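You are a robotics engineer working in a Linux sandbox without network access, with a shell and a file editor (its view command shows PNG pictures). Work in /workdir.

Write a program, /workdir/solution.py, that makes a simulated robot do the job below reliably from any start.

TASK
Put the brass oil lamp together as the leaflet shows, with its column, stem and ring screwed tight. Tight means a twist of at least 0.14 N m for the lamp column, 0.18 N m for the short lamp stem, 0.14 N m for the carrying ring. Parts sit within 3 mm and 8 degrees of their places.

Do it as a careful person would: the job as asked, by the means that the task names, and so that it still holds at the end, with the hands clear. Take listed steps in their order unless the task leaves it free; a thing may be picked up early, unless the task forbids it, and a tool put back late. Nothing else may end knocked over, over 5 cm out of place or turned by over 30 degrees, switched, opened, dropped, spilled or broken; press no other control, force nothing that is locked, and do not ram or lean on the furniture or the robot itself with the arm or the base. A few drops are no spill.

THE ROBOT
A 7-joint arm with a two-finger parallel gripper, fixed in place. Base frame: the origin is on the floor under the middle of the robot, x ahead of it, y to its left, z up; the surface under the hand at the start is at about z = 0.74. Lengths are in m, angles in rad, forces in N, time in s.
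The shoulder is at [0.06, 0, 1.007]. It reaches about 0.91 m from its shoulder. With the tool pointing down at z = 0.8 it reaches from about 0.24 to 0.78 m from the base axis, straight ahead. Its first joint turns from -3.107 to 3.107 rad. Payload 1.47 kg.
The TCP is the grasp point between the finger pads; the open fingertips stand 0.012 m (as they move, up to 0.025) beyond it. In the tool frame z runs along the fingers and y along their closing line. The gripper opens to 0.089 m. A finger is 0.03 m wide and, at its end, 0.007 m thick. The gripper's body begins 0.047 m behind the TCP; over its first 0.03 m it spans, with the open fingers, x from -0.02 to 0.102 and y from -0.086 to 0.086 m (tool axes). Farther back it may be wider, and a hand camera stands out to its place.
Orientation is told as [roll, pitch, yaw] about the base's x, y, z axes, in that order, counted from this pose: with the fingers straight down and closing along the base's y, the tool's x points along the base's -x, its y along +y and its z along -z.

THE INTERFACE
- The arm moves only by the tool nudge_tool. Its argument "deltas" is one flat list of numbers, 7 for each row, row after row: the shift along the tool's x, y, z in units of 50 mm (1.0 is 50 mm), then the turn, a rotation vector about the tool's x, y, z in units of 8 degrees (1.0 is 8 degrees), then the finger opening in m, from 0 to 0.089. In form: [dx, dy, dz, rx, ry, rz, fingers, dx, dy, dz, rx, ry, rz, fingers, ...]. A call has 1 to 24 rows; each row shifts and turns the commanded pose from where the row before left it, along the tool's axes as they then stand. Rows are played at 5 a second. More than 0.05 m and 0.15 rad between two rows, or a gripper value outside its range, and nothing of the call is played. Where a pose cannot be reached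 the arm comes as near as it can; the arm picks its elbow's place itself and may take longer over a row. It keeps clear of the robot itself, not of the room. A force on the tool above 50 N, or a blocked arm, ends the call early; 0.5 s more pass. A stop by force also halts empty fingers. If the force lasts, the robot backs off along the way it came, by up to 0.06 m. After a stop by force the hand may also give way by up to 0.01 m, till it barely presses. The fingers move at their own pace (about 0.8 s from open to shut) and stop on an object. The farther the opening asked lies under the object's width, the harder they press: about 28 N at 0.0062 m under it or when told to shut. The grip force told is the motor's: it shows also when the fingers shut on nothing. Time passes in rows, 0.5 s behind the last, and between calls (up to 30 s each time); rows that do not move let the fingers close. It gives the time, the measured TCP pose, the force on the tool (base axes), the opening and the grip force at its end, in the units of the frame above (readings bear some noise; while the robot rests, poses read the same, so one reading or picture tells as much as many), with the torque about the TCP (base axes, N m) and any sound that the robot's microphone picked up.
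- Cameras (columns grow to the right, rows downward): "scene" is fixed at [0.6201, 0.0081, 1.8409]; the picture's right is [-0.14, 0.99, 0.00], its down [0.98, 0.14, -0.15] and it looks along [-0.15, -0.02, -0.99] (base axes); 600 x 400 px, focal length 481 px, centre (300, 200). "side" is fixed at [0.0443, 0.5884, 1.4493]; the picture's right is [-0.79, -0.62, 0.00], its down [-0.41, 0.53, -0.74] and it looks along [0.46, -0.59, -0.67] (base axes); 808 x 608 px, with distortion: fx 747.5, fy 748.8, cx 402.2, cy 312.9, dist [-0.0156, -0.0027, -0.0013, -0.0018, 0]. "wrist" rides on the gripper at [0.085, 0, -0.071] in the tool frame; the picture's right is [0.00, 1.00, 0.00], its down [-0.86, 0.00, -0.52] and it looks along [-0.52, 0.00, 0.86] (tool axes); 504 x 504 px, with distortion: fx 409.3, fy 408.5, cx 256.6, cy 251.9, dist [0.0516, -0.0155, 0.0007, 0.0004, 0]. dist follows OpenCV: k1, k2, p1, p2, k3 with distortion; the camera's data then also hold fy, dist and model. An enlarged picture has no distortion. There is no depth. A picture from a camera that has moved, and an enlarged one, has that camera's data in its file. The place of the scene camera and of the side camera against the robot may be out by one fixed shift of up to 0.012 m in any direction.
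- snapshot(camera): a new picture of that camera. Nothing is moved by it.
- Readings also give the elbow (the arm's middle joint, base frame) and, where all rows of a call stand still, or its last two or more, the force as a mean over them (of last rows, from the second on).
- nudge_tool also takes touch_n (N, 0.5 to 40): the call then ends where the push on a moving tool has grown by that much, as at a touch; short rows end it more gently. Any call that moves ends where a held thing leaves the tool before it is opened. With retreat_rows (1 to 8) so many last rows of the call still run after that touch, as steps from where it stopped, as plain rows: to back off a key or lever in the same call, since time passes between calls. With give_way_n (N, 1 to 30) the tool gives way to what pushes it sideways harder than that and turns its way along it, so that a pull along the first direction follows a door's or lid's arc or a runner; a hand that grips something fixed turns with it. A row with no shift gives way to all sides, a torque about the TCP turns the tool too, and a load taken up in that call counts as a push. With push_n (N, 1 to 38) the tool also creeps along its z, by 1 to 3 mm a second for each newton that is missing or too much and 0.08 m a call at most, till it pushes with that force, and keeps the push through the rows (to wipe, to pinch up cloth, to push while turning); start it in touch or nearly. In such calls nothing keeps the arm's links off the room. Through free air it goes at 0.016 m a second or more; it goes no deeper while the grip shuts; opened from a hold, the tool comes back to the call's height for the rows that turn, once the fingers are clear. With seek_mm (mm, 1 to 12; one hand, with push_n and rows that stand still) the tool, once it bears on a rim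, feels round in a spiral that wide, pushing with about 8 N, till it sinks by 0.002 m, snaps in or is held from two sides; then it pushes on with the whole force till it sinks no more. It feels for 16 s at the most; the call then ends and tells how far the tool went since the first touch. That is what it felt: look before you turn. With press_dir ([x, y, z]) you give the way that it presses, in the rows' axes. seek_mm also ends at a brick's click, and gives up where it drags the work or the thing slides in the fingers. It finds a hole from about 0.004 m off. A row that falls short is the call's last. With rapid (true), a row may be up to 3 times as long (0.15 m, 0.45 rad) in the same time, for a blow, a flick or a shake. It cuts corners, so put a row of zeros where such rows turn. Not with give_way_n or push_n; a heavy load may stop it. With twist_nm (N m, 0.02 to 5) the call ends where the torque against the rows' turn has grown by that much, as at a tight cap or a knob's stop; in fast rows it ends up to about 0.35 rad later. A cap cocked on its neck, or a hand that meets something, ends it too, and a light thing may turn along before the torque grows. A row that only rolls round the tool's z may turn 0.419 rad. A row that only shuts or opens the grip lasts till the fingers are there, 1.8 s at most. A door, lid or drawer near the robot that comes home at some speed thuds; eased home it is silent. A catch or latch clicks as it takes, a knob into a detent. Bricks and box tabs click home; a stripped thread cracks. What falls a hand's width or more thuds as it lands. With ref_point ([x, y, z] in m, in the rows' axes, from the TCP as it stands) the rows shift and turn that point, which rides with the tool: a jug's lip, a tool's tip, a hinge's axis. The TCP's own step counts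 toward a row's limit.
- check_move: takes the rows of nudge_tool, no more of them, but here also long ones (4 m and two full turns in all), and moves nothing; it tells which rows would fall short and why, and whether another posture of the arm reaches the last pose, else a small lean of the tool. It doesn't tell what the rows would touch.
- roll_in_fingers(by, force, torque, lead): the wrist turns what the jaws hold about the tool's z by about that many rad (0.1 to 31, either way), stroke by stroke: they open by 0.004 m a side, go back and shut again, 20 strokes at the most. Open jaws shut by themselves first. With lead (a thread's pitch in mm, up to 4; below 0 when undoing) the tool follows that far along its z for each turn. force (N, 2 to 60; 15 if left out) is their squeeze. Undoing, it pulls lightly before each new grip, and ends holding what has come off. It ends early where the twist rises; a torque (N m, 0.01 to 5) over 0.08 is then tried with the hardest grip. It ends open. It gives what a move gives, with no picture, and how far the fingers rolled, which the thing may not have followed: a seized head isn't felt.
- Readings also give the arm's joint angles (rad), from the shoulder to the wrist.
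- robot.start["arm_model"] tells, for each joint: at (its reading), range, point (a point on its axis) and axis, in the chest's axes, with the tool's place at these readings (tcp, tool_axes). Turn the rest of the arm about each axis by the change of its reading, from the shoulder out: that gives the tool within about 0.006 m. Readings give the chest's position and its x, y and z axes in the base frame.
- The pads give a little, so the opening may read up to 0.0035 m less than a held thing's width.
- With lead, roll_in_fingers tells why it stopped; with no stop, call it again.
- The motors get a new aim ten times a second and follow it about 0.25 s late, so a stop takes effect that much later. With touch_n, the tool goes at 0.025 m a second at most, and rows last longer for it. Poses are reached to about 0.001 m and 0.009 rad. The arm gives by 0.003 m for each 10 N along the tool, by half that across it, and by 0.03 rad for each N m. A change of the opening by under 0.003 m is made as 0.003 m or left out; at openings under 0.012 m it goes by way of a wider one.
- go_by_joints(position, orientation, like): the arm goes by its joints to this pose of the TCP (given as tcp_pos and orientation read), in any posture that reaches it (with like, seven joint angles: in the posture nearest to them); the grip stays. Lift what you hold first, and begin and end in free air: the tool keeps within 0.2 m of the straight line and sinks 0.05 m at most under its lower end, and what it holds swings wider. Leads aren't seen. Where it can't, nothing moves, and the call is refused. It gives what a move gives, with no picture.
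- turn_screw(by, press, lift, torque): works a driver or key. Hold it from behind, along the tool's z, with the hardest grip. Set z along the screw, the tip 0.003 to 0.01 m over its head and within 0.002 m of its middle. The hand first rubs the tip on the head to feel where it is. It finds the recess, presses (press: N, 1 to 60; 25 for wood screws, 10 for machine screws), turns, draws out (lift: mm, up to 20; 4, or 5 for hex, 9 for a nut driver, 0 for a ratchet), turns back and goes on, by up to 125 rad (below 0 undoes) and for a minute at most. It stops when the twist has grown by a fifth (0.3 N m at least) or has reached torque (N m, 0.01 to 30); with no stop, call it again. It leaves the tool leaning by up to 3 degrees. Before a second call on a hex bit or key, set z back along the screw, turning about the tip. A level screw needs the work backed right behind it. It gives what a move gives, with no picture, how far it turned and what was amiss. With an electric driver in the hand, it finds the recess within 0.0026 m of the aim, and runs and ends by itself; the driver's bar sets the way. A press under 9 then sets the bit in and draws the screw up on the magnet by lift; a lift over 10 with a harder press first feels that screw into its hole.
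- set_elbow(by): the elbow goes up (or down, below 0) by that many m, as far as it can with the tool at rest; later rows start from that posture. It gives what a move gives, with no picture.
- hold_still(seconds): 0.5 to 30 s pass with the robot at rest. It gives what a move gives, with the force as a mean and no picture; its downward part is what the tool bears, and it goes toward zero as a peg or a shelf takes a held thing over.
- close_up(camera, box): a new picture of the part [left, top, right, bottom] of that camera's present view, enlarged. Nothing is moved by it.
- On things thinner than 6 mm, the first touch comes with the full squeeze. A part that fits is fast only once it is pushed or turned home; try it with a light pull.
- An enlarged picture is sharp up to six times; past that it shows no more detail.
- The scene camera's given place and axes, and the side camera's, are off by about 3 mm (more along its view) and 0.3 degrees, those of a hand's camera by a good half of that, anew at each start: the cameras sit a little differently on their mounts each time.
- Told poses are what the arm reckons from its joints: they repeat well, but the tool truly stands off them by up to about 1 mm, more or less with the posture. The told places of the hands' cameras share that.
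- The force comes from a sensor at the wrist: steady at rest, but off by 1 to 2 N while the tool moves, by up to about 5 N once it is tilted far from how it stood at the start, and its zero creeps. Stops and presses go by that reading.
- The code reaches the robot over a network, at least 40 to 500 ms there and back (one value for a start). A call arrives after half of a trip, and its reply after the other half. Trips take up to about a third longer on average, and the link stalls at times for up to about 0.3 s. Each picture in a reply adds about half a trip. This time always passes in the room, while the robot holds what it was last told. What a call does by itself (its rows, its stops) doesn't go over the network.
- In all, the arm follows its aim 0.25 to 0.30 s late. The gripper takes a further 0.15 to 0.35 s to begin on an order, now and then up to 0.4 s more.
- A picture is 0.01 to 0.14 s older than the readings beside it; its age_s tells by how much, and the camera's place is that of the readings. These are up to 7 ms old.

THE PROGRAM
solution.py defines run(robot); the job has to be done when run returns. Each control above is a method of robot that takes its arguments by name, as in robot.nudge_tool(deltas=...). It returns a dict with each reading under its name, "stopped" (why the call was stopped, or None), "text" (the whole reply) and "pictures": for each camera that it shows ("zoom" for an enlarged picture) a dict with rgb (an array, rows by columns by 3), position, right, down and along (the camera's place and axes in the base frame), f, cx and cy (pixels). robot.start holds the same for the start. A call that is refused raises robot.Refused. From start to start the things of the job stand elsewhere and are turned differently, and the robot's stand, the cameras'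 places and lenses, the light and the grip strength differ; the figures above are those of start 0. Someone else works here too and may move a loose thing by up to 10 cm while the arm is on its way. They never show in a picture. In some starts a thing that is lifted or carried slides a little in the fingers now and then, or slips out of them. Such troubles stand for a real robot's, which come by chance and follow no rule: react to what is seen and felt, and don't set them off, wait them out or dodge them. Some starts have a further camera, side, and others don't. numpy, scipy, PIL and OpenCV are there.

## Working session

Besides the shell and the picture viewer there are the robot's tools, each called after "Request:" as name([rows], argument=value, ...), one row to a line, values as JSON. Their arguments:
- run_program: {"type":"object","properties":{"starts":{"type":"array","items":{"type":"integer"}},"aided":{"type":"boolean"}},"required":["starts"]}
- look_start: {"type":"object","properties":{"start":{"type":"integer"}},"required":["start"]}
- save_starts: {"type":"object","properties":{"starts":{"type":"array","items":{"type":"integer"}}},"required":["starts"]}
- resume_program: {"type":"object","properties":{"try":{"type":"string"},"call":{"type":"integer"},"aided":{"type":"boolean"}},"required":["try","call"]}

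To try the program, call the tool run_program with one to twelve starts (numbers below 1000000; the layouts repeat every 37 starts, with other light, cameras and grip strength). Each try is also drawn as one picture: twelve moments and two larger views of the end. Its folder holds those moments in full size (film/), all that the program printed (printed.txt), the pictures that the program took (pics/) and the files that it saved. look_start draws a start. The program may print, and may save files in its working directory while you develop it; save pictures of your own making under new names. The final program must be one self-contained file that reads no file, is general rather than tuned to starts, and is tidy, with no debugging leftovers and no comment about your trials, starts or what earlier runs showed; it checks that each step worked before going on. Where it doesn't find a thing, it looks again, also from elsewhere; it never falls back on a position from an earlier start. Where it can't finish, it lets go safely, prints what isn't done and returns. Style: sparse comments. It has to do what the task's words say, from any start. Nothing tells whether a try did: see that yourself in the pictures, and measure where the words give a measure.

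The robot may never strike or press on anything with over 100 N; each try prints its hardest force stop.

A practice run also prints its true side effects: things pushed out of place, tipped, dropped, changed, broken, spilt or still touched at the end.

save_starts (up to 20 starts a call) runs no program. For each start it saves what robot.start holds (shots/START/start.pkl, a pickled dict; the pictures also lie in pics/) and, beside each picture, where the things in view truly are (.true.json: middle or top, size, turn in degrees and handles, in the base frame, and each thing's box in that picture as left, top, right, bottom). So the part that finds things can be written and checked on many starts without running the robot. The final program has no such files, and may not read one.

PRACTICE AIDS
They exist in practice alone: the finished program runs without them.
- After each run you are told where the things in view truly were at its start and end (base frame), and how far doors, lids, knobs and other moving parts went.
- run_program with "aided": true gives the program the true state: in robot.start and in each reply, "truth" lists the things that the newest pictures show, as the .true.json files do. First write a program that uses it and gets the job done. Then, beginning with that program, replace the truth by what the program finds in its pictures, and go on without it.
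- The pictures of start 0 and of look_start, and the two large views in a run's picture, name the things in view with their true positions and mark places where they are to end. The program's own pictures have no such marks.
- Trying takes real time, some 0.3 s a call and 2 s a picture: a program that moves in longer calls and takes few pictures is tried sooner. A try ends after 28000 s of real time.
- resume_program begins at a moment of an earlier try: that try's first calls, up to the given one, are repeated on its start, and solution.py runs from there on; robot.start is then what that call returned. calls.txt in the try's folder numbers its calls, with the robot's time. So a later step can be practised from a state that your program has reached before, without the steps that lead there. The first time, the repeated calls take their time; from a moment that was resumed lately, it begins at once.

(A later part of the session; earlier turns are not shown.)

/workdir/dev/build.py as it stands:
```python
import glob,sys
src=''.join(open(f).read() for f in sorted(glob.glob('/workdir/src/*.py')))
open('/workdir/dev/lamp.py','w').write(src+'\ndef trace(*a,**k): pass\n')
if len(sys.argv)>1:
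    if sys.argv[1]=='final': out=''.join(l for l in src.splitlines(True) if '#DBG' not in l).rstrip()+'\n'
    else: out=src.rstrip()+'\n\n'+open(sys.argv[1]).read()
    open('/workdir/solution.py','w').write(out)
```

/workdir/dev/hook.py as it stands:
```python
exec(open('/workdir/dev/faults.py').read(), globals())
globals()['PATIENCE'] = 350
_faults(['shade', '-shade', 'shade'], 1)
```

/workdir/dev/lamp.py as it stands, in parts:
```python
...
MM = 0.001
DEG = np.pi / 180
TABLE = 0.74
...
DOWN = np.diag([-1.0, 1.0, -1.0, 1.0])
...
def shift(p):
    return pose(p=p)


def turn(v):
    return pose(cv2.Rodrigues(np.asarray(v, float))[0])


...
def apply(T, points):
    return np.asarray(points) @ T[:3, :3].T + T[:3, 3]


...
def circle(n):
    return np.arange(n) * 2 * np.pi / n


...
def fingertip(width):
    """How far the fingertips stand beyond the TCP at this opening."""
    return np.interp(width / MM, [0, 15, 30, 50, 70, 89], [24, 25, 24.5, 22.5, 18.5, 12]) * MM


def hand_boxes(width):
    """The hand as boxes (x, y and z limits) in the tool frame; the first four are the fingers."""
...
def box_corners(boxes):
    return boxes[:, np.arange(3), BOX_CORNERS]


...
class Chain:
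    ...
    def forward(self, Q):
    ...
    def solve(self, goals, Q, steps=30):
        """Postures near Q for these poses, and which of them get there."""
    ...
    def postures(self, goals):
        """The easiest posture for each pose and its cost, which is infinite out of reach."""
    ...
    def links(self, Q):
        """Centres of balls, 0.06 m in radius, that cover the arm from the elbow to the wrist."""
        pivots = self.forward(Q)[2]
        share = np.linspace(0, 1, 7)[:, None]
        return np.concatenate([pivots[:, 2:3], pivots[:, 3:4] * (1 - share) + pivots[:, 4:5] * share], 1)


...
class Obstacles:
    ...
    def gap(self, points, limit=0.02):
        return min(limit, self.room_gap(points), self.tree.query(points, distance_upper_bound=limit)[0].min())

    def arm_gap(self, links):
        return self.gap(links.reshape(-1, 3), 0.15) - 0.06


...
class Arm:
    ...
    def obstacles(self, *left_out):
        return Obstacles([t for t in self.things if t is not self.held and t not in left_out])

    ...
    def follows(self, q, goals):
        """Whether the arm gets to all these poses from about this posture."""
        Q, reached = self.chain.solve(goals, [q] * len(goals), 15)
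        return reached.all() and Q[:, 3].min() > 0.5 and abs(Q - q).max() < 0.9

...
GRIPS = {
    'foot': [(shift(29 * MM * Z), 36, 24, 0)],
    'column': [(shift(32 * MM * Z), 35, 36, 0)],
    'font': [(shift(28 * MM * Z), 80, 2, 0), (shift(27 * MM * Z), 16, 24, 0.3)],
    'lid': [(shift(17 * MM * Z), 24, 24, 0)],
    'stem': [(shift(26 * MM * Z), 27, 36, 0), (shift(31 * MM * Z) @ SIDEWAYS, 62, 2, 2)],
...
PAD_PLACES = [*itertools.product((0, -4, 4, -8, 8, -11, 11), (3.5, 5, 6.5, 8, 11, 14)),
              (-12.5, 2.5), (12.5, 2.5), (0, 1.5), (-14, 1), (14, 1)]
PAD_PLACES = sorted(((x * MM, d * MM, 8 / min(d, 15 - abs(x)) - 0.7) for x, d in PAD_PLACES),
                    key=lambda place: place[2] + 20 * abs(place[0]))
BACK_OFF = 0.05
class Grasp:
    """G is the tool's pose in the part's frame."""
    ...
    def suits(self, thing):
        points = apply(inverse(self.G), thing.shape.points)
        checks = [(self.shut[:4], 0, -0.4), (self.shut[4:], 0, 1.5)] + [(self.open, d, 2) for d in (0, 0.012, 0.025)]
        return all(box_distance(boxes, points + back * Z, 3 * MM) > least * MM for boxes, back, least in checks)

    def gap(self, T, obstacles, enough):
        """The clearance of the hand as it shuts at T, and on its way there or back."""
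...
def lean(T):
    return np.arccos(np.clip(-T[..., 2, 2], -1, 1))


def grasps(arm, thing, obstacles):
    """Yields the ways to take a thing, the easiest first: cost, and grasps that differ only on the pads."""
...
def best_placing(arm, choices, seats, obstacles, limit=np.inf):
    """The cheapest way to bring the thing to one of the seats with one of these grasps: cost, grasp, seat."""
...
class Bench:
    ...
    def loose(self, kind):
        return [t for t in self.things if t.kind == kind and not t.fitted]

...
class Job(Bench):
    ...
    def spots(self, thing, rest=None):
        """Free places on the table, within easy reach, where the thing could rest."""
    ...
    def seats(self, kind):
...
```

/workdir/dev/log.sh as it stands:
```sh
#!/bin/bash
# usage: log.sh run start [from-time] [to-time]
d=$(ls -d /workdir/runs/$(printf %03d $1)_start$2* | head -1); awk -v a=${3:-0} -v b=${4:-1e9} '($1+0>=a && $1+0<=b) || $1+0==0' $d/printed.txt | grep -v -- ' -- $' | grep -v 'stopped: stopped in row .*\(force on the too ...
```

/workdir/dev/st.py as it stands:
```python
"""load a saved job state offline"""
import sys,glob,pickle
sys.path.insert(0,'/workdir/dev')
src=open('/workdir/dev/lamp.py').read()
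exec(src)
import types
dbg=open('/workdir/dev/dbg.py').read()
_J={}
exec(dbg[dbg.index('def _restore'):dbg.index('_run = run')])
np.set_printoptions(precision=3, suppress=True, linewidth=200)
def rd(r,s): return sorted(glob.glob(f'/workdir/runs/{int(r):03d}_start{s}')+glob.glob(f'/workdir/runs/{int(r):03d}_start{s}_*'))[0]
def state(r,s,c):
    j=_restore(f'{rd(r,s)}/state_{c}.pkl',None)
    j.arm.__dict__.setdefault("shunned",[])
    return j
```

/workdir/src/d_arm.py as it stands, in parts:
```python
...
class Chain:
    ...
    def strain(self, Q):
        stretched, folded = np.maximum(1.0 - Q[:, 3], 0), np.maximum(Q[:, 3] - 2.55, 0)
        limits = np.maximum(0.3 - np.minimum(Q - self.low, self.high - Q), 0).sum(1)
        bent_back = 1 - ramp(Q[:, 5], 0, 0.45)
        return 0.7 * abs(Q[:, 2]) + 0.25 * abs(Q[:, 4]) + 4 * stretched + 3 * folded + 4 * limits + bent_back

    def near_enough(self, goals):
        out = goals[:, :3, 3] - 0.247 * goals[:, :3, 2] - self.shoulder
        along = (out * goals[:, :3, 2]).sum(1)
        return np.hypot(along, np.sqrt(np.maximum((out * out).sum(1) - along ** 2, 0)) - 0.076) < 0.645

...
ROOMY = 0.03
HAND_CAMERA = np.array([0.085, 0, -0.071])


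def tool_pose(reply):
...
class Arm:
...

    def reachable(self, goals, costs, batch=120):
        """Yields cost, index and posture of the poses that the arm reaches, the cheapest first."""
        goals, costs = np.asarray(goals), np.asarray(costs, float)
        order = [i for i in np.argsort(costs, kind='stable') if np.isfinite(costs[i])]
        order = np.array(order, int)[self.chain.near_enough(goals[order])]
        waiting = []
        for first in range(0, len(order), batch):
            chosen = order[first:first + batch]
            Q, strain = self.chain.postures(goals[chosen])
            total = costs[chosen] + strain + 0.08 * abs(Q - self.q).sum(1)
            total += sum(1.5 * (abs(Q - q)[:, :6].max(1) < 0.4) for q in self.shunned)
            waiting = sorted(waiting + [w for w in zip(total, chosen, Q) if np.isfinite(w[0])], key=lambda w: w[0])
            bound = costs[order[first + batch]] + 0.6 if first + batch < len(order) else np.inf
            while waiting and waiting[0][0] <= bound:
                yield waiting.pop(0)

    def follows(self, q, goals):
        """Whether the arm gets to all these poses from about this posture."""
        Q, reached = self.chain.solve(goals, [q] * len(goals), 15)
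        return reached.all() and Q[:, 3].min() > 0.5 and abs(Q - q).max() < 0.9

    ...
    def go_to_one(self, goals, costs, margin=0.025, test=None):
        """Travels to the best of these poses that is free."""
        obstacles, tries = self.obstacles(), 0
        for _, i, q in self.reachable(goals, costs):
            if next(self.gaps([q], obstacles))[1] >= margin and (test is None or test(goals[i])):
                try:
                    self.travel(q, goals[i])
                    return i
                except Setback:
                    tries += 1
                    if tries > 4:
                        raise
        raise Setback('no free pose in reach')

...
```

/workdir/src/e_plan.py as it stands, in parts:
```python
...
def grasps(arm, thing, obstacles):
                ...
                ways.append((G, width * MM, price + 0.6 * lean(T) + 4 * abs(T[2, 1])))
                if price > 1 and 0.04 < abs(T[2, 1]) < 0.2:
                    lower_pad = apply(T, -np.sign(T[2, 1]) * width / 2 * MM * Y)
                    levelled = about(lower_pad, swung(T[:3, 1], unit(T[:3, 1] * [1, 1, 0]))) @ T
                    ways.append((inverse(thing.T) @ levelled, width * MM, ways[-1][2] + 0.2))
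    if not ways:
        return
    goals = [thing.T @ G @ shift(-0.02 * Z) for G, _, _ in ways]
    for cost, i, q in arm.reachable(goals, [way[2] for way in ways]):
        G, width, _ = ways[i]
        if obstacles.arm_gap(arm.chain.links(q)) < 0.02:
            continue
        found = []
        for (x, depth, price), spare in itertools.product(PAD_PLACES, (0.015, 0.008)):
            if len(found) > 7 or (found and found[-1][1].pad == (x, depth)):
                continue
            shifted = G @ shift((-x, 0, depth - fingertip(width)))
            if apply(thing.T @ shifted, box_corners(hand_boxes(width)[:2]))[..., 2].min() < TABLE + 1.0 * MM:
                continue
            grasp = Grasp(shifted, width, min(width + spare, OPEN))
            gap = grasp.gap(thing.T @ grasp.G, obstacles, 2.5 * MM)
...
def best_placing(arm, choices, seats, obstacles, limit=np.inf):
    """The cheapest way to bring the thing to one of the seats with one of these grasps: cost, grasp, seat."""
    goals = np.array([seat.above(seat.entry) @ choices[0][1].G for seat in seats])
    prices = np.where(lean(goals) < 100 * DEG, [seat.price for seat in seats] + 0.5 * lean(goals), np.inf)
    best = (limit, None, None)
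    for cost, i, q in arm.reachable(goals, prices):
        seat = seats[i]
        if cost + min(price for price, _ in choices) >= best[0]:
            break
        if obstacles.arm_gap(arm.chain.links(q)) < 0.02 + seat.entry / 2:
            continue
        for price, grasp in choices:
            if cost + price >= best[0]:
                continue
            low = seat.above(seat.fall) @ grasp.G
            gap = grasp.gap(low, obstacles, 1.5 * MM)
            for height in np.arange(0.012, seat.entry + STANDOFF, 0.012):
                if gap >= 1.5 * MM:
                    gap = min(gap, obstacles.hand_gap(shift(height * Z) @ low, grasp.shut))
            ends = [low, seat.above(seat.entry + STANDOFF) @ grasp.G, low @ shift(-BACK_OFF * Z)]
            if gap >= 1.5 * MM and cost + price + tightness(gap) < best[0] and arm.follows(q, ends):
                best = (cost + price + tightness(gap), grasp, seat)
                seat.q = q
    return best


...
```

```bash
cd /workdir && dev/log.sh 32 7 835 930 | grep -v "doubtful \[\]" | grep -v "^\(joint\|elbow\|chest\|orient\|wrist\|ft_\|grip\)" | head -32; cd dev; cat > t1.py <<'E'
from st import *
import time,os
c=max(int(f.split('_')[-1][:-4]) for f in glob.glob(rd(32,7)+'/state_*'))
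j=state(32,7,c)
sh=j.loose('shade')[0]; print(sh.T)
ob=j.arm.obstacles(sh)
for middle,width,spins,price in GRIPS['shade'][:1]:
  for spin,pitch in itertools.product(circle(spins),circle(36)):
    G=middle@turn(spin*Z)@turn(pitch*Y)@DOWN; T=sh.T@G
    if lean(T)<63*DEG:
        Q,cost=j.arm.chain.postures([T@shift(-0.02*Z)])
        out=[]
        for x,d,p in PAD_PLACES:
            S=G@shift((-x,0,d-fingertip(0.056)))
            if apply(sh.T@S, box_corners(hand_boxes(0.056)[:2]))[...,2].min()<TABLE+1*MM: continue
            g=Grasp(S,0.056,0.064); out.append((x,d,round(g.gap(sh.T@S,ob,-1)*1000,1),g.suits(sh)))
        print(round(lean(T)/DEG),T[:3,2],T[:3,0],cost,out)
E
python3 t1.py
```

```text
 842.5 c503 locate shade 0.9801 [0.622 0.02 0.792] 0.07153 #95
 842.5 c503 plan shade 0.9621 0 
 846.7 c506 pick shade 0.9725 [-0.004 0.232 0.232] lean 0.1693 [-0.008 0.007] 0.056 [0.035 0.398 0.01 1.752 -0.005 0.99 -0.73] #96
 853.5 c509 shut 0.0556 27.7 [-0.2 0.1 -0.1] [-0.25 0.495 0.594] 
 855.5 c511 hold shade 0.9891 0.9891 [-0.14 -0.11 -0.589] [-0.22 -0.142 -0.02] 0.0556 #97
 855.5 c511 NOTE test drop shade [0.137 0.005 0.991] 1 [0.627 0.026 0.878] 
 861.3 c514 DROP time_s: 861.3
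tcp_pos: [0.6423, 0.0261, 1.0277]
mean force: [-0.26, -0.12, -0.25]
 861.3 c514 SETBACK the shade slipped out of the fingers 
 862.9 c516 doubtful [('shade', 0.93, array([0.67 , 0.073, 0.743]))] #98
 862.9 c517 locate shade 0.9454 [0.685 -0.045 0.792] 0.06519 #99
 862.9 c517 plan shade 0.1583 0 
 867.9 c520 pick shade 0.9336 [0.038 0.147 0.111] lean 0.2172 [0. 0.014] 0.056 [-0.063 0.613 -0.009 1.436 0.007 1.096 -0.86] #100
 874.7 c523 shut 0.0556 28 [-0.4 -0.1 -0.2] [0.162 0.135 0.81] 
 876.7 c525 hold shade 0.9887 0.9887 [0.31 0.272 -0.51] [-0.206 -0.247 0.029] 0.0556 #101
 883.2 c530 hold shade 0.9747 0.9747 [-0.043 -0.008 0.233] [0.125 0.471 -0.033] 0.0556 #102
 885.8 c533 hold shade 0.9701 0.9701 [-0.079 0.009 0.308] [-0.088 0.423 0.035] 0.0556 #103
 885.8 c533 target 0.8884 [0.57 0.292 -0.963] [0.103 -0.105 -0.06] [0.34 0.021 0.021 2.021 -0.003 1.101 -1.262] #104
 892.9 c536 sink False 3.125 [-0.2 -0.2 -0.8] [0.03 -0.04 -0.01] 
 895.1 c537 sink True -0.07509 [-0.4 -0.3 0.2] [0.04 -0.05 0.] 
 901.0 c542 track 0.8274 [0.36 0.198 -0.] 
 901.0 c542 font turned 0.8627 -0.01957 0 
 901.0 c542 sits shade 0.9516 [-0.135 0.626 0.913] [4.04 0.409 -0.403] #105
 905.8 c546 locate shade 0.99 [0.67 0.073 0.743] 90 #106
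 905.8 c546 plan shade inf 0 
 905.8 c546 plan shade inf 0 
 905.8 c546 SETBACK the shade cannot be taken where it lies 
 908.0 c549 locate shade 0.9856 [0.67 0.074 0.743] 90 #107
 908.0 c549 plan shade inf 0 
 908.0 c549 plan shade inf 0 
 908.0 c549 SETBACK the shade cannot be taken where it lies 
[[-0.806  0.     0.592  0.642]
 [ 0.592  0.     0.806  0.035]
 [ 0.     1.    -0.     0.743]
 [ 0.     0.     0.     1.   ]]
60 [-0.513 -0.698 -0.5  ] [ 0.296  0.403 -0.866] [inf] [(0.014, 0.001, np.float64(-40.7), True)]
50 [-0.454 -0.617 -0.643] [ 0.381  0.518 -0.766] [inf] [(0.014, 0.001, np.float64(-19.3), True)]
40 [-0.381 -0.518 -0.766] [ 0.454  0.617 -0.643] [inf] [(0.014, 0.001, np.float64(2.6), True)]
30 [-0.296 -0.403 -0.866] [ 0.513  0.698 -0.5  ] [inf] [(0.014, 0.001, np.float64(2.8), True)]
20 [-0.202 -0.276 -0.94 ] [ 0.556  0.757 -0.342] [0.592] [(0.014, 0.001, np.float64(2.9), True)]
10 [-0.103 -0.14  -0.985] [ 0.583  0.794 -0.174] [0.048] [(0.014, 0.001, np.float64(3.0), True)]
0 [-0. -0. -1.] [ 0.592  0.806 -0.   ] [0.] [(0.0, 0.0015, np.float64(2.7), True), (-0.014, 0.001, np.float64(-2.4), True), (0.014, 0.001, np.float64(3.2), True)]
10 [ 0.103  0.14  -0.985] [0.583 0.794 0.174] [0.079] [(-0.014, 0.001, np.float64(-1.1), True)]
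20 [ 0.202  0.276 -0.94 ] [0.556 0.757 0.342] [0.204] [(-0.014, 0.001, np.float64(0.7), True)]
30 [ 0.296  0.403 -0.866] [0.513 0.698 0.5  ] [0.323] [(-0.014, 0.001, np.float64(2.8), True)]
40 [ 0.381  0.518 -0.766] [0.454 0.617 0.643] [0.347] [(-0.014, 0.001, np.float64(2.8), True)]
50 [ 0.454  0.617 -0.643] [0.381 0.518 0.766] [0.414] [(-0.014, 0.001, np.float64(-4.0), True)]
60 [ 0.513  0.698 -0.5  ] [0.296 0.403 0.866] [0.47] [(-0.014, 0.001, np.float64(-6.6), True)]
60 [ 0.513  0.698 -0.5  ] [-0.296 -0.403 -0.866] [0.47] [(0.014, 0.001, np.float64(-40.7), True)]
50 [ 0.454  0.617 -0.643] [-0.381 -0.518 -0.766] [0.414] [(0.014, 0.001, np.float64(-19.3), True)]
40 [ 0.381  0.518 -0.766] [-0.454 -0.617 -0.643] [0.347] [(0.014, 0.001, np.float64(-12.5), True)]
30 [ 0.296  0.403 -0.866] [-0.513 -0.698 -0.5  ] [0.323] [(0.014, 0.001, np.float64(2.6), True)]
20 [ 0.202  0.276 -0.94 ] [-0.556 -0.757 -0.342] [0.204] [(0.014, 0.001, np.float64(0.7), True)]
10 [ 0.103  0.14  -0.985] [-0.583 -0.794 -0.174] [0.079] [(0.014, 0.001, np.float64(-1.1), True)]
0 [-0. -0. -1.] [-0.592 -0.806  0.   ] [0.] [(0.0, 0.0015, np.float64(2.7), True), (-0.014, 0.001, np.float64(3.2), True), (0.014, 0.001, np.float64(-2.4), True)]
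10 [-0.103 -0.14  -0.985] [-0.583 -0.794  0.174] [0.048] [(-0.014, 0.001, np.float64(3.0), True)]
20 [-0.202 -0.276 -0.94 ] [-0.556 -0.757  0.342] [0.596] [(-0.014, 0.001, np.float64(2.9), True)]
30 [-0.296 -0.403 -0.866] [-0.513 -0.698  0.5  ] [inf] [(-0.014, 0.001, np.float64(2.8), True)]
40 [-0.381 -0.518 -0.766] [-0.454 -0.617  0.643] [inf] [(-0.014, 0.001, np.float64(2.8), True)]
50 [-0.454 -0.617 -0.643] [-0.381 -0.518  0.766] [inf] [(-0.014, 0.001, np.float64(2.8), True)]
60 [-0.513 -0.698 -0.5  ] [-0.296 -0.403  0.866] [inf] [(-0.014, 0.001, np.float64(0.6), True)]
```

View /workdir/runs/032_start7/film.png

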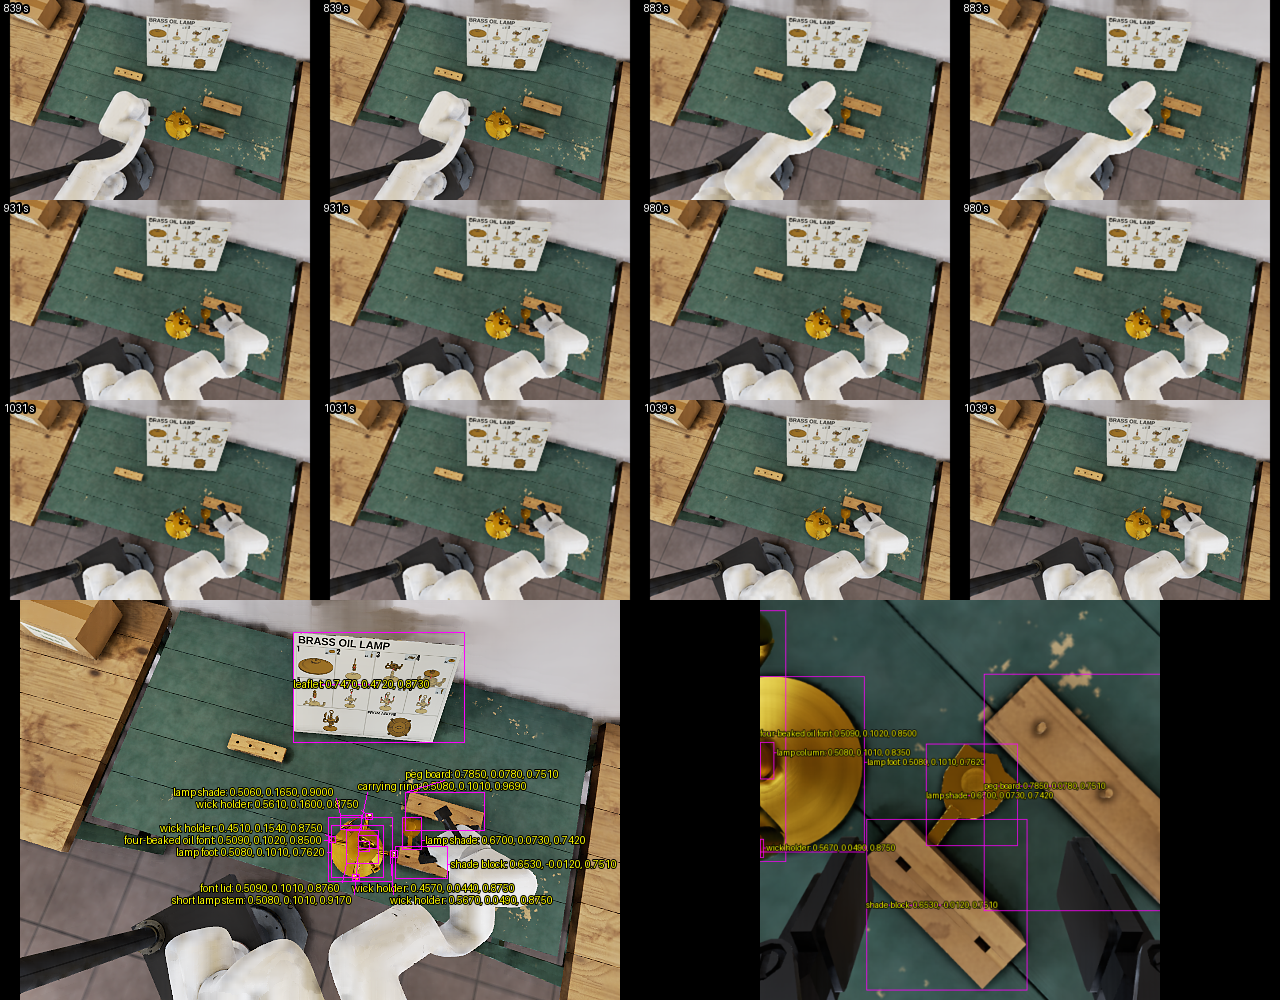

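```bash
cd /workdir/dev; cat > t1.py <<'E'
from st import *
import time,os
c=max(int(f.split('_')[-1][:-4]) for f in glob.glob(rd(32,7)+'/state_*'))
j=state(32,7,c)
sh=j.loose('shade')[0]; 
ob=j.arm.obstacles(sh)
sp=j.spots(sh); print(len(sp), sp[0].T)
for cost,f in grasps(j.arm,sh,ob):
    g=f[0][1]; T=sh.T@g.G
    print(round(cost,2),[(round(p,2),g.pad,g.opening) for p,g in f], lean(T)/DEG, j.arm.follows(g.q,[T,T@shift(-BACK_OFF*Z),shift(0.04*Z)@T]), best_placing(j.arm,f,j.seats('shade'),ob)[0], best_placing(j.arm,f,sp,ob)[0])
E
python3 t1.py
```

```text
60 [[-0.806  0.     0.592  0.467]
 [ 0.592 -0.     0.806  0.255]
 [ 0.     1.    -0.     0.743]
 [ 0.     0.     0.     1.   ]]
```

```bash
cd /workdir/dev; cat > t1.py <<'E'
from st import *
import time,os
c=max(int(f.split('_')[-1][:-4]) for f in glob.glob(rd(32,7)+'/state_*'))
j=state(32,7,c)
sh=j.loose('shade')[0]; 
ob=j.arm.obstacles(sh); ch=j.arm.chain
for middle,width,spins,price in GRIPS['shade'][:1]:
  for spin,pitch in itertools.product(circle(1),circle(36)):
    G=middle@turn(spin*Z)@turn(pitch*Y)@DOWN; T=sh.T@G
    if lean(T)<63*DEG:
        Q,cost=ch.postures([T@shift(-0.02*Z)])
        if not np.isfinite(cost[0]): continue
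        out=[]
        for s in (0,-0.4,0.4,-0.8,0.8,-1.2,1.2):
            seed=Q[0]+s*np.array([-0.6,0,1,0,-0.5,0,0])
            q,ok=ch.solve([T@shift(-0.02*Z)],[seed]); out.append((round(q[0,2],2),round(ob.arm_gap(ch.links(q))*1000)) if ok[0] else None)
        print(round(lean(T)/DEG),Q[0],out)
print(ch.forward(Q)[2], ch.links(Q))
E
python3 t1.py
```

```text
20 [ 0.269  1.126 -0.058  0.873 -0.172  1.416 -0.65 ] [(np.float64(-0.06), -10), (np.float64(-0.37), -9), (np.float64(0.26), -13), (np.float64(-0.66), -8), (np.float64(0.57), -15), (np.float64(-0.91), -7), (np.float64(0.84), -18)]
10 [ 0.218  0.93  -0.033  1.225 -0.101  1.118 -0.69 ] [(np.float64(-0.03), 1), (np.float64(-0.33), -1), (np.float64(0.27), 4), (np.float64(-0.6), -1), (np.float64(0.55), 8), (np.float64(-0.83), -1), (np.float64(0.8), 10)]
0 [ 0.155  0.81  -0.     1.461  0.     0.871 -0.783] [(np.float64(-0.0), 2), (np.float64(-0.28), -2), (np.float64(0.28), 8), (np.float64(-0.53), -3), (np.float64(0.53), 15), (np.float64(-0.76), -6), (np.float64(0.76), 22)]
10 [ 0.069  0.734  0.062  1.638  0.142  0.656 -0.933] [(np.float64(0.06), -8), (np.float64(-0.19), -15), (np.float64(0.3), 2), (np.float64(-0.44), -20), (np.float64(0.51), 13), (np.float64(-0.68), -21), (np.float64(0.71), 23)]
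20 [-0.049  0.697  0.168  1.768  0.346  0.48  -1.161] [(np.float64(0.17), -4), (np.float64(-0.06), -15), (np.float64(0.36), 4), (np.float64(-0.32), -23), (np.float64(0.52), 14), (np.float64(-0.6), -29), (np.float64(0.63), 23)]
30 [ 0.163  0.682 -0.094  1.801  1.029  0.52  -1.717] [(np.float64(-0.09), -10), (np.float64(-0.39), -18), (np.float64(0.17), -7), (np.float64(-0.67), -25), (np.float64(0.38), -2), (np.float64(-0.92), -33), (np.float64(0.5), 6)]
40 [ 0.059  0.682 -0.018  1.832  1.339  0.551 -2.054] [(np.float64(-0.02), 6), (np.float64(-0.34), -1), (np.float64(0.28), 6), (np.float64(-0.63), -8), (np.float64(0.52), 8), (np.float64(-0.88), -16), (np.float64(0.65), 13)]
50 [-0.036  0.702  0.026  1.853  1.584  0.661 -2.335] [(np.float64(0.03), 26), (np.float64(-0.29), 22), (np.float64(0.34), 26), (np.float64(-0.58), 15), (np.float64(0.62), 25), (np.float64(-0.83), 8), (np.float64(0.79), 24)]
60 [-0.119  0.746  0.048  1.868  1.744  0.822 -2.538] [(np.float64(0.05), 32), (np.float64(-0.26), 31), (np.float64(0.36), 33), (np.float64(-0.54), 28), (np.float64(0.65), 33), (np.float64(-0.79), 25), (np.float64(0.85), 31)]
[[[ 0.06   0.     1.007]
  [ 0.06   0.     1.007]
  [ 0.257 -0.024  1.222]
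  [ 0.296 -0.026  1.187]
  [ 0.535 -0.037  0.93 ]
  [ 0.535 -0.037  0.93 ]
  [ 0.601 -0.02   0.828]]] [[[ 0.257 -0.024  1.222]
  [ 0.296 -0.026  1.187]
  [ 0.336 -0.028  1.144]
  [ 0.376 -0.03   1.101]
  [ 0.416 -0.032  1.058]
  [ 0.456 -0.034  1.016]
  [ 0.496 -0.035  0.973]
  [ 0.535 -0.037  0.93 ]]]
```

View /workdir/start0/pics/000_side.png

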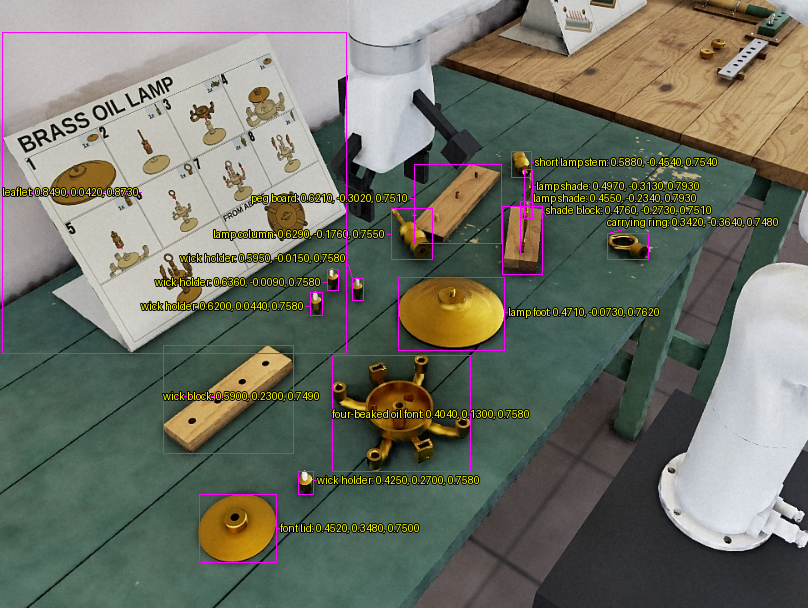

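```bash
cd /workdir && python3 - <<'E'
p='src/d_arm.py';s=open(p).read()
a=s.index("    def reachable"); b=s.index("    def follows")
s=s[:a]+'''    def reachable(self, goals, costs, obstacles, margin=0.02, batch=120):
        """Yields cost, index and posture of the poses that the arm reaches with its links clear, the cheapest first."""
        goals, costs = np.asarray(goals), np.asarray(costs, float)
        order = [i for i in np.argsort(costs, kind='stable') if np.isfinite(costs[i])]
        order = np.array(order, int)[self.chain.near_enough(goals[order])]
        waiting = []

        def queue(chosen, Q, strain, swivelled):
            total = costs[chosen] + strain + 0.08 * abs(Q - self.q).sum(1)
            total += sum(1.5 * (abs(Q - q)[:, :6].max(1) < 0.4) for q in self.shunned)
            waiting.extend((*entry, swivelled) for entry in zip(total, chosen, Q) if np.isfinite(entry[0]))
            waiting.sort(key=lambda entry: entry[0])

        for first in range(0, len(order), batch):
            chosen = order[first:first + batch]
            queue(chosen, *self.chain.postures(goals[chosen]), False)
            bound = costs[order[first + batch]] + 0.6 if first + batch < len(order) else np.inf
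            while waiting and waiting[0][0] <= bound:
                cost, i, q, swivelled = waiting.pop(0)
                gap = obstacles.arm_gap(self.chain.links(q))
                if gap >= margin:
                    yield cost, i, q
                elif gap > -0.03 and not swivelled:
                    Q, reached = self.chain.solve([goals[i]] * len(SWIVELS), q + SWIVELS)
                    queue([i] * len(Q), Q, np.where(reached, self.chain.strain(Q) + 0.8, np.inf), True)

'''+s[b:]
s=s.replace("for _, i, q in self.reachable(goals, costs):","for _, i, q in self.reachable(goals, costs, obstacles, margin):")
s=s.replace("HAND_CAMERA = np.array([0.085, 0, -0.071])\n","HAND_CAMERA = np.array([0.085, 0, -0.071])\nSWIVELS = np.outer([-1.4, -0.7, 0.7, 1.4], [-0.6, 0, 1, 0, -0.5, 0, 0])\n")
open(p,'w').write(s)
p='src/e_plan.py';s=open(p).read()
s=s.replace("""    for cost, i, q in arm.reachable(goals, [way[2] for way in ways]):
        G, width, _ = ways[i]
        if obstacles.arm_gap(arm.chain.links(q)) < 0.02:
            continue
""","""    for cost, i, q in arm.reachable(goals, [way[2] for way in ways], obstacles):
        G, width, _ = ways[i]
""")
s=s.replace("""    for cost, i, q in arm.reachable(goals, prices):""","""    for cost, i, q in arm.reachable(goals, prices, obstacles, 0.02 + seats[0].entry / 2):""")
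s=s.replace("""        if obstacles.arm_gap(arm.chain.links(q)) < 0.02 + seat.entry / 2:
            continue
""","")
open(p,'w').write(s)
E
python3 dev/build.py dev/dbg.py; cd dev; cat > t1.py <<'E'
from st import *
import time,os
c=max(int(f.split('_')[-1][:-4]) for f in glob.glob(rd(32,7)+'/state_*'))
j=state(32,7,c)
sh=j.loose('shade')[0]; 
ob=j.arm.obstacles(sh)
sp=j.spots(sh)
t=time.time()
for cost,f in grasps(j.arm,sh,ob):
    g=f[0][1]; T=sh.T@g.G
    print(round(cost,2),[(round(p,2),g.pad,g.opening) for p,g in f], lean(T)/DEG, g.q, j.arm.follows(g.q,[T,T@shift(-BACK_OFF*Z),shift(0.04*Z)@T]), best_placing(j.arm,f,j.seats('shade'),ob)[0], best_placing(j.arm,f,sp,ob)[0], time.time()-t)
E
python3 t1.py
```

```text
1.96 [(np.float64(4.98), (0.0, 0.0015), 0.07100000000000001), (np.float64(7.57), (0.014, 0.001), 0.07100000000000001)] 8.048146988751444e-05 [-0.425  1.033  0.85   1.413 -0.825  1.072 -0.355] True 6.277515034946596 6.07776820779151 0.08726835250854492
2.82 [(np.float64(4.98), (0.0, 0.0015), 0.07100000000000001), (np.float64(7.57), (-0.014, 0.001), 0.07100000000000001)] 8.048146988751444e-05 [-0.425  1.033  0.85   1.412 -0.826  1.072  2.786] True 6.426862531474213 6.012008518153151 0.13368868827819824
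```

Request:
resume_program(try="027_start7", call=499)

```text
start 7: the program ran to its end; ended at 1219 s after 227 calls; force stops 0; side effects: none; picture: runs/033_start7/film.png
truly, at the start (base frame, m): lamp foot middle [0.508, 0.101, 0.762], turned 56.0 degrees; four-beaked oil font middle [0.292, 0.401, 0.758], turned -13.0 degrees; wick holder middle [0.442, 0.249, 0.758], turned 72.0 degrees; wick holder middle [0.41, 0.321, 0.758], turned -169.0 degrees; wick holder middle [0.128, 0.578, 0.758], turned -73.0 degrees; wick holder middle [0.243, 0.617, 0.758], turned -52.0 degrees; font lid middle [0.442, 0.654, 0.75], turned -110.0 degrees; lamp shade middle [0.622, 0.021, 0.793], turned -45.0 degrees; lamp shade middle [0.685, -0.044, 0.793], turned -45.0 degrees; lamp column middle [0.553, 0.26, 0.756], turned -119.0 degrees; short lamp stem middle [0.553, -0.022, 0.753], turned -64.0 degrees; carrying ring middle [0.868, 0.094, 0.748], turned -15.0 degrees; wick block middle [0.396, 0.509, 0.749], turned -45.0 degrees
truly, at the end (base frame, m): lamp foot middle [0.508, 0.101, 0.762], turned 57.0 degrees; four-beaked oil font middle [0.509, 0.101, 0.85], turned -87.0 degrees; wick holder middle [0.561, 0.16, 0.875], turned 52.0 degrees; wick holder middle [0.457, 0.044, 0.875], turned 144.0 degrees; wick holder middle [0.567, 0.049, 0.875], turned -140.0 degrees; wick holder middle [0.451, 0.154, 0.875], turned -110.0 degrees; font lid middle [0.509, 0.101, 0.876], turned -73.0 degrees; lamp shade middle [0.512, 0.036, 0.9], turned -177.0 degrees; lamp shade middle [0.506, 0.168, 0.9], turned 3.0 degrees; lamp column middle [0.508, 0.101, 0.835], turned 70.0 degrees; short lamp stem middle [0.508, 0.101, 0.917], turned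 68.0 degrees; carrying ring middle [0.508, 0.101, 0.969], turned -62.0 degrees; shade block middle [0.652, -0.013, 0.751], turned -46.0 degrees
-0.02] 
1140.7 c678 shut 0 22.1 [-0.5 -0.3  1. ] [0.497 1.784 4.6  ] 
1145.2 c680 SETBACK the fingers missed the shade 
1145.2 c680 -- 
1147.7 c683 locate shade 0.9961 [0.717 0.026 0.743] 90 #130
1147.7 c683 plan shade 9.533 7 
1152.3 c686 pick shade 0.8862 [ 0.159  0.05  -0.   ] lean 0.1872 [0.    0.002] 0.056 [ 0.068  0.909  0.003  1.133 -0.003  1.096 -0.716] #131
1159.5 c689 shut 0 22 [0.3 0.5 6.5] [1.021 0.952 4.6  ] 
1164.2 c691 SETBACK the fingers missed the shade 
1164.2 c691 -- 
1166.6 c694 locate shade 0.9914 [0.716 0.027 0.743] 90 #132
1166.6 c694 plan shade 9.522 5 
1171.2 c697 pick shade 0.7049 [ 0.352 -0.121  0.   ] lean 0.2107 [0.    0.002] 0.056 [ 0.08   0.899 -0.007  1.148  0.003  1.098 -0.829] #133
1178.0 c700 shut 0.056 27.6 [-0.5 -0.2  0.5] [-0.545 -0.032  0.1  ] 
1180.0 c702 hold shade 0.9837 0.9837 [-0.026  0.083  0.919] [ 0.103  0.148 -0.063] 0.056 #134
1180.0 c702 -- 
1187.0 c707 hold shade 0.9644 0.9644 [-0.666  0.12   0.702] [ 0.118 -0.033 -0.227] 0.056 #135
1189.6 c710 hold shade 0.9727 0.9727 [-0.38   0.097  0.269] [ 0.007 -0.235 -0.137] 0.056 #136
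1189.6 c710 target 0.7625 [ 0.173  1.076 -0.286] [-0.138 -0.041 -0.053] [-0.555  0.557  0.056  1.871  1.108  1.904 -2.496] #137
1196.7 c713 sink False 2.829 [1.  0.  0.7] [-0.2  -0.13 -0.14] 
1198.5 c714 stopped: stopped in row 5: the force on the tool changed by as much as was asked; the commanded pos [-0.4 -0.1  1.6] [-0.16 -0.03 -0.08] 
1198.5 c714 sink True 0.05131 [-0.4 -0.1  1.6] [-0.16 -0.03 -0.08] 
1202.2 c716 -- 
1204.3 c719 track 0.8519 [ 0.154  0.736 -0.   ] 
1204.3 c719 font turned 0.8878 -0.06037 0 
1204.3 c719 sits shade 0.9523 [-0.141  0.483 -0.521] [-0.029 -0.083 -0.119] #138
1204.3 c719 -- 
1210.2 c723 track 0.838 [ 0.403  0.058 -0.   ] 
1210.2 c723 font turned 0.8166 0.2498 0 
1210.2 c723 sits shade 0.909 [-0.423 -0.078  0.509] [-0.221  0.72  -0.309] #139
1210.2 c723 sits wick holder 0.9229 [0.101 0.104 0.39 ] [-0.6   -0.053 -0.001] #140
1210.2 c723 sits wick holder 0.9952 [-0.04  -0.736  1.133] [-0.741 -0.534  0.001] #141
1210.2 c723 sits wick holder 0.9195 [0.222 0.065 0.382] [-0.33  -0.548  0.001] #142
1210.2 c723 sits wick holder 0.8739 [0.064 0.632 1.099] [ 1.087 -1.161  0.016] #143
1210.2 c723 sits ring 0.8433 [-0.091  0.017 -0.177] [-0.105  0.203  0.698] #144
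1210.2 c723 sits shade 0.8594 [ 0.782 -1.607 -0.75 ] [-0.151 -0.14  -0.507] #145
1217.8 c726 track 0.8124 [-0.163  0.871 -0.   ] 
1217.8 c726 font turned 0.8027 -0.014 0 
1217.8 c726 NOTE inspect [] 
None
```

```bash
cd /workdir && cat > dev/l.sh <<'E'
#!/bin/bash
/workdir/dev/log.sh "$@" | grep -v "doubtful \[\]" | grep -v "^\(joint\|elbow\|chest\|orient\|wrist\|ft_\|grip\|mean\|tcp\|stopped\)" | grep -v " twist \|NOTE posture"
E
chmod +x dev/l.sh; dev/l.sh 33 7 | head -70
```

```text
 843.2 c503 locate shade 0.9757 [0.622 0.02 0.792] 0.05669 #95
 843.2 c503 plan shade 0.9632 0 
 848.2 c506 pick shade 0.9672 [-0.011 0.318 0.488] lean 0.1277 [-0.008 0.007] 0.056 [0.037 0.401 0.01 1.749 -0.002 0.993 -0.733] #96
 854.8 c509 shut 0.0556 27.9 [-0.3 -0.1 -0.1] [0.101 -0.257 -0.4] 
 856.8 c511 hold shade 0.9924 0.9924 [0.107 -0.051 -0.333] [0.274 -0.038 -0.06] 0.0556 #97
 856.8 c511 NOTE test drop shade [0.138 0.005 0.99] 1 [0.627 0.025 0.877] 
 862.4 c514 DROP time_s: 862.4
 862.4 c514 SETBACK the shade slipped out of the fingers 
 863.9 c516 doubtful [('shade', 0.93, array([0.695, 0.059, 0.746]))] #98
 863.9 c517 locate shade 0.9371 [0.685 -0.044 0.792] 0.06216 #99
 863.9 c517 plan shade 0.1587 0 
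 868.7 c520 pick shade 0.9216 [0.025 0.11 0.111] lean 0.1978 [0. 0.014] 0.056 [-0.063 0.609 -0.01 1.445 0.003 1.086 -0.852] #100
 875.3 c523 shut 0.0553 28 [-0.2 -0.1 2.2] [-0.04 0.243 -0.166] 
 877.3 c525 hold shade 0.9924 0.9924 [-0.567 0.563 -0.745] [-0.252 -0.194 0.034] 0.0553 #101
 882.4 c530 hold shade 0.9771 0.9771 [-0.119 -0.031 0.245] [0.015 0.432 -0.029] 0.0553 #102
 884.9 c533 hold shade 0.9653 0.9653 [0.065 0.019 -0.153] [0.017 -0.282 -0.009] 0.0553 #103
 884.9 c533 target 0.9223 [0.839 0.384 -0.959] [0.129 -0.051 -0.048] [0.337 0.026 0.021 2.016 0.005 1.105 -1.272] #104
 892.2 c536 sink False 2.476 [-0.2 -0.1 -0.8] [0.02 -0.03 -0.02] 
 894.1 c537 sink True 0.5756 [-0.2 0. 0.3] [-0.01 -0.02 -0.01] 
 899.2 c542 track 0.8391 [0.345 -0.126 -0.] 
 899.2 c542 font turned 0.838 -0.0207 0 
 899.2 c542 sits shade 0.9605 [0.115 -0.384 0.24] [0.014 0.313 -0.163] #105
 904.4 c546 locate shade 0.9969 [0.695 0.06 0.747] 86.21 #106
 904.4 c546 plan shade 10.03 7 
 910.3 c549 pick shade 0.7205 [0.068 -0.053 -0.507] lean 11.1 [-0.014 0.001] 0.056 [-0.009 0.862 0.054 1.215 0.175 1.04 -0.267] #107
 916.8 c552 shut 0 19.7 [-1.6 -1.2 8.6] [2.111 -0.435 5.906] 
 921.2 c554 SETBACK the fingers missed the shade 
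 924.3 c557 locate shade 0.9801 [0.693 0.059 0.743] 90 #108
 924.3 c557 plan shade 12.23 1 
 930.1 c560 pick shade 0.8131 [0.258 -0.364 -0.] lean 0.106 [0.014 0.001] 0.056 [-0.229 0.852 0.482 1.325 -0.412 1.063 0.084] #109
 937.1 c563 shut 0 21.7 [0.2 -0.9 6.5] [2.563 -0.777 4.4] 
 941.8 c565 SETBACK the fingers missed the shade 
 945.0 c568 locate shade 0.9779 [0.695 0.053 0.743] 90 #110
 945.0 c568 plan shade 13.17 3 
 950.9 c571 pick shade 0.8327 [0.137 -0.359 -0.] lean 10.18 [0.014 0.001] 0.056 [-0.106 1.143 0.504 0.752 -0.45 1.503 0.105] #111
 957.7 c574 shut 0.0556 27.6 [-0.2 -0.4 -0.1] [-0.34 0.211 -0.323] 
 959.7 c576 hold shade 0.9774 0.9774 [-0.221 0.078 1.062] [0.099 -1.185 0.093] 0.0556 #112
 959.7 c576 NOTE test drop shade [0.224 -0.032 0.974] 2 [0.715 0.055 0.805] 
 965.4 c579 DROP time_s: 965.4
 965.4 c579 SETBACK the shade slipped out of the fingers 
 978.4 c591 survey; missing [] #113
 986.1 c595 locate shade 0.9948 [0.723 0.018 0.743] 90 #114
 986.1 c595 plan shade 11.58 4 
 994.7 c598 pick shade 0.7269 [0.016 -0.157 0.] lean 0.1195 [-0.014 0.001] 0.056 [0.051 0.901 -0.028 1.147 0.026 1.093 2.911] #115
1002.2 c601 shut 0 21.9 [-0.1 0.5 6.6] [0.468 1.1 4.6] 
1006.8 c603 SETBACK the fingers missed the shade 
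1009.5 c606 locate shade 0.983 [0.723 0.017 0.743] 90 #116
1009.5 c606 plan shade 10.56 4 
1014.7 c609 pick shade 0.7885 [-0.071 0.298 -0.] lean 0.1477 [0. 0.002] 0.056 [-0.073 0.981 0.209 1.021 -0.187 1.157 2.887] #117
1022.3 c612 shut 0 22.1 [-1.5 0.4 6.5] [1.45 1.129 4.4] 
1027.1 c614 SETBACK the fingers missed the shade 
1029.8 c617 locate shade 0.9858 [0.72 0.022 0.743] 90 #118
1029.8 c617 plan shade 8.53 4 
1035.8 c620 pick shade 0.711 [0.112 0.144 -0.] lean 0.0401 [0. 0.002] 0.056 [0.044 0.949 0.016 1.059 -0.014 1.133 -0.415] #119
1042.9 c623 shut 0 21.6 [-1.1 0.1 6.9] [1.642 1.054 4.4] 
1048.0 c625 SETBACK the fingers missed the shade 
1050.7 c628 locate shade 0.9995 [0.717 0.027 0.743] 90 #120
1050.7 c628 plan shade 8.048 3 
1055.6 c631 pick shade 0.7263 [0.145 0.02 -0.] lean 0.1931 [0. 0.002] 0.056 [0.073 0.925 -0.016 1.105 0.009 1.11 -0.52] #121
1062.3 c634 shut 0 22 [-0.2 0.4 5.] [1.476 0.63 4.8] 
1067.0 c636 SETBACK the fingers missed the shade 
1069.6 c639 locate shade 0.9958 [0.719 0.024 0.743] 90 #122
1069.6 c639 plan shade 8.436 2 
1078.0 c642 pick shade 0.7613 [-0.014 0.002 -0.] lean 0.06624 [0. 0.002] 0.056 [0.072 0.935 -0.021 1.086 0.017 1.121 2.608] #123
1084.8 c645 stopped: stopped in row 1: the held thing left the tool; the commanded pose is now the measured one [-0.3 -0.3 1.1] [0.05 -0.03 0.] 
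1084.8 c645 shut 0 22 [-0.3 -0.3 1.1] [2.078 -0.421 4.9] 
1089.3 c647 SETBACK the fingers missed the shade 
1091.5 c650 locate shade 0.9916 [0.718 0.024 0.743] 90 #124
1091.5 c650 plan shade 9.695 4 
1096.0 c653 pick shade 0.7865 [-0.174 0.389 -0.] lean 0.1308 [0. 0.002] 0.056 [0.073 0.934 -0.017 1.091 0.012 1.121 2.571] #125
```

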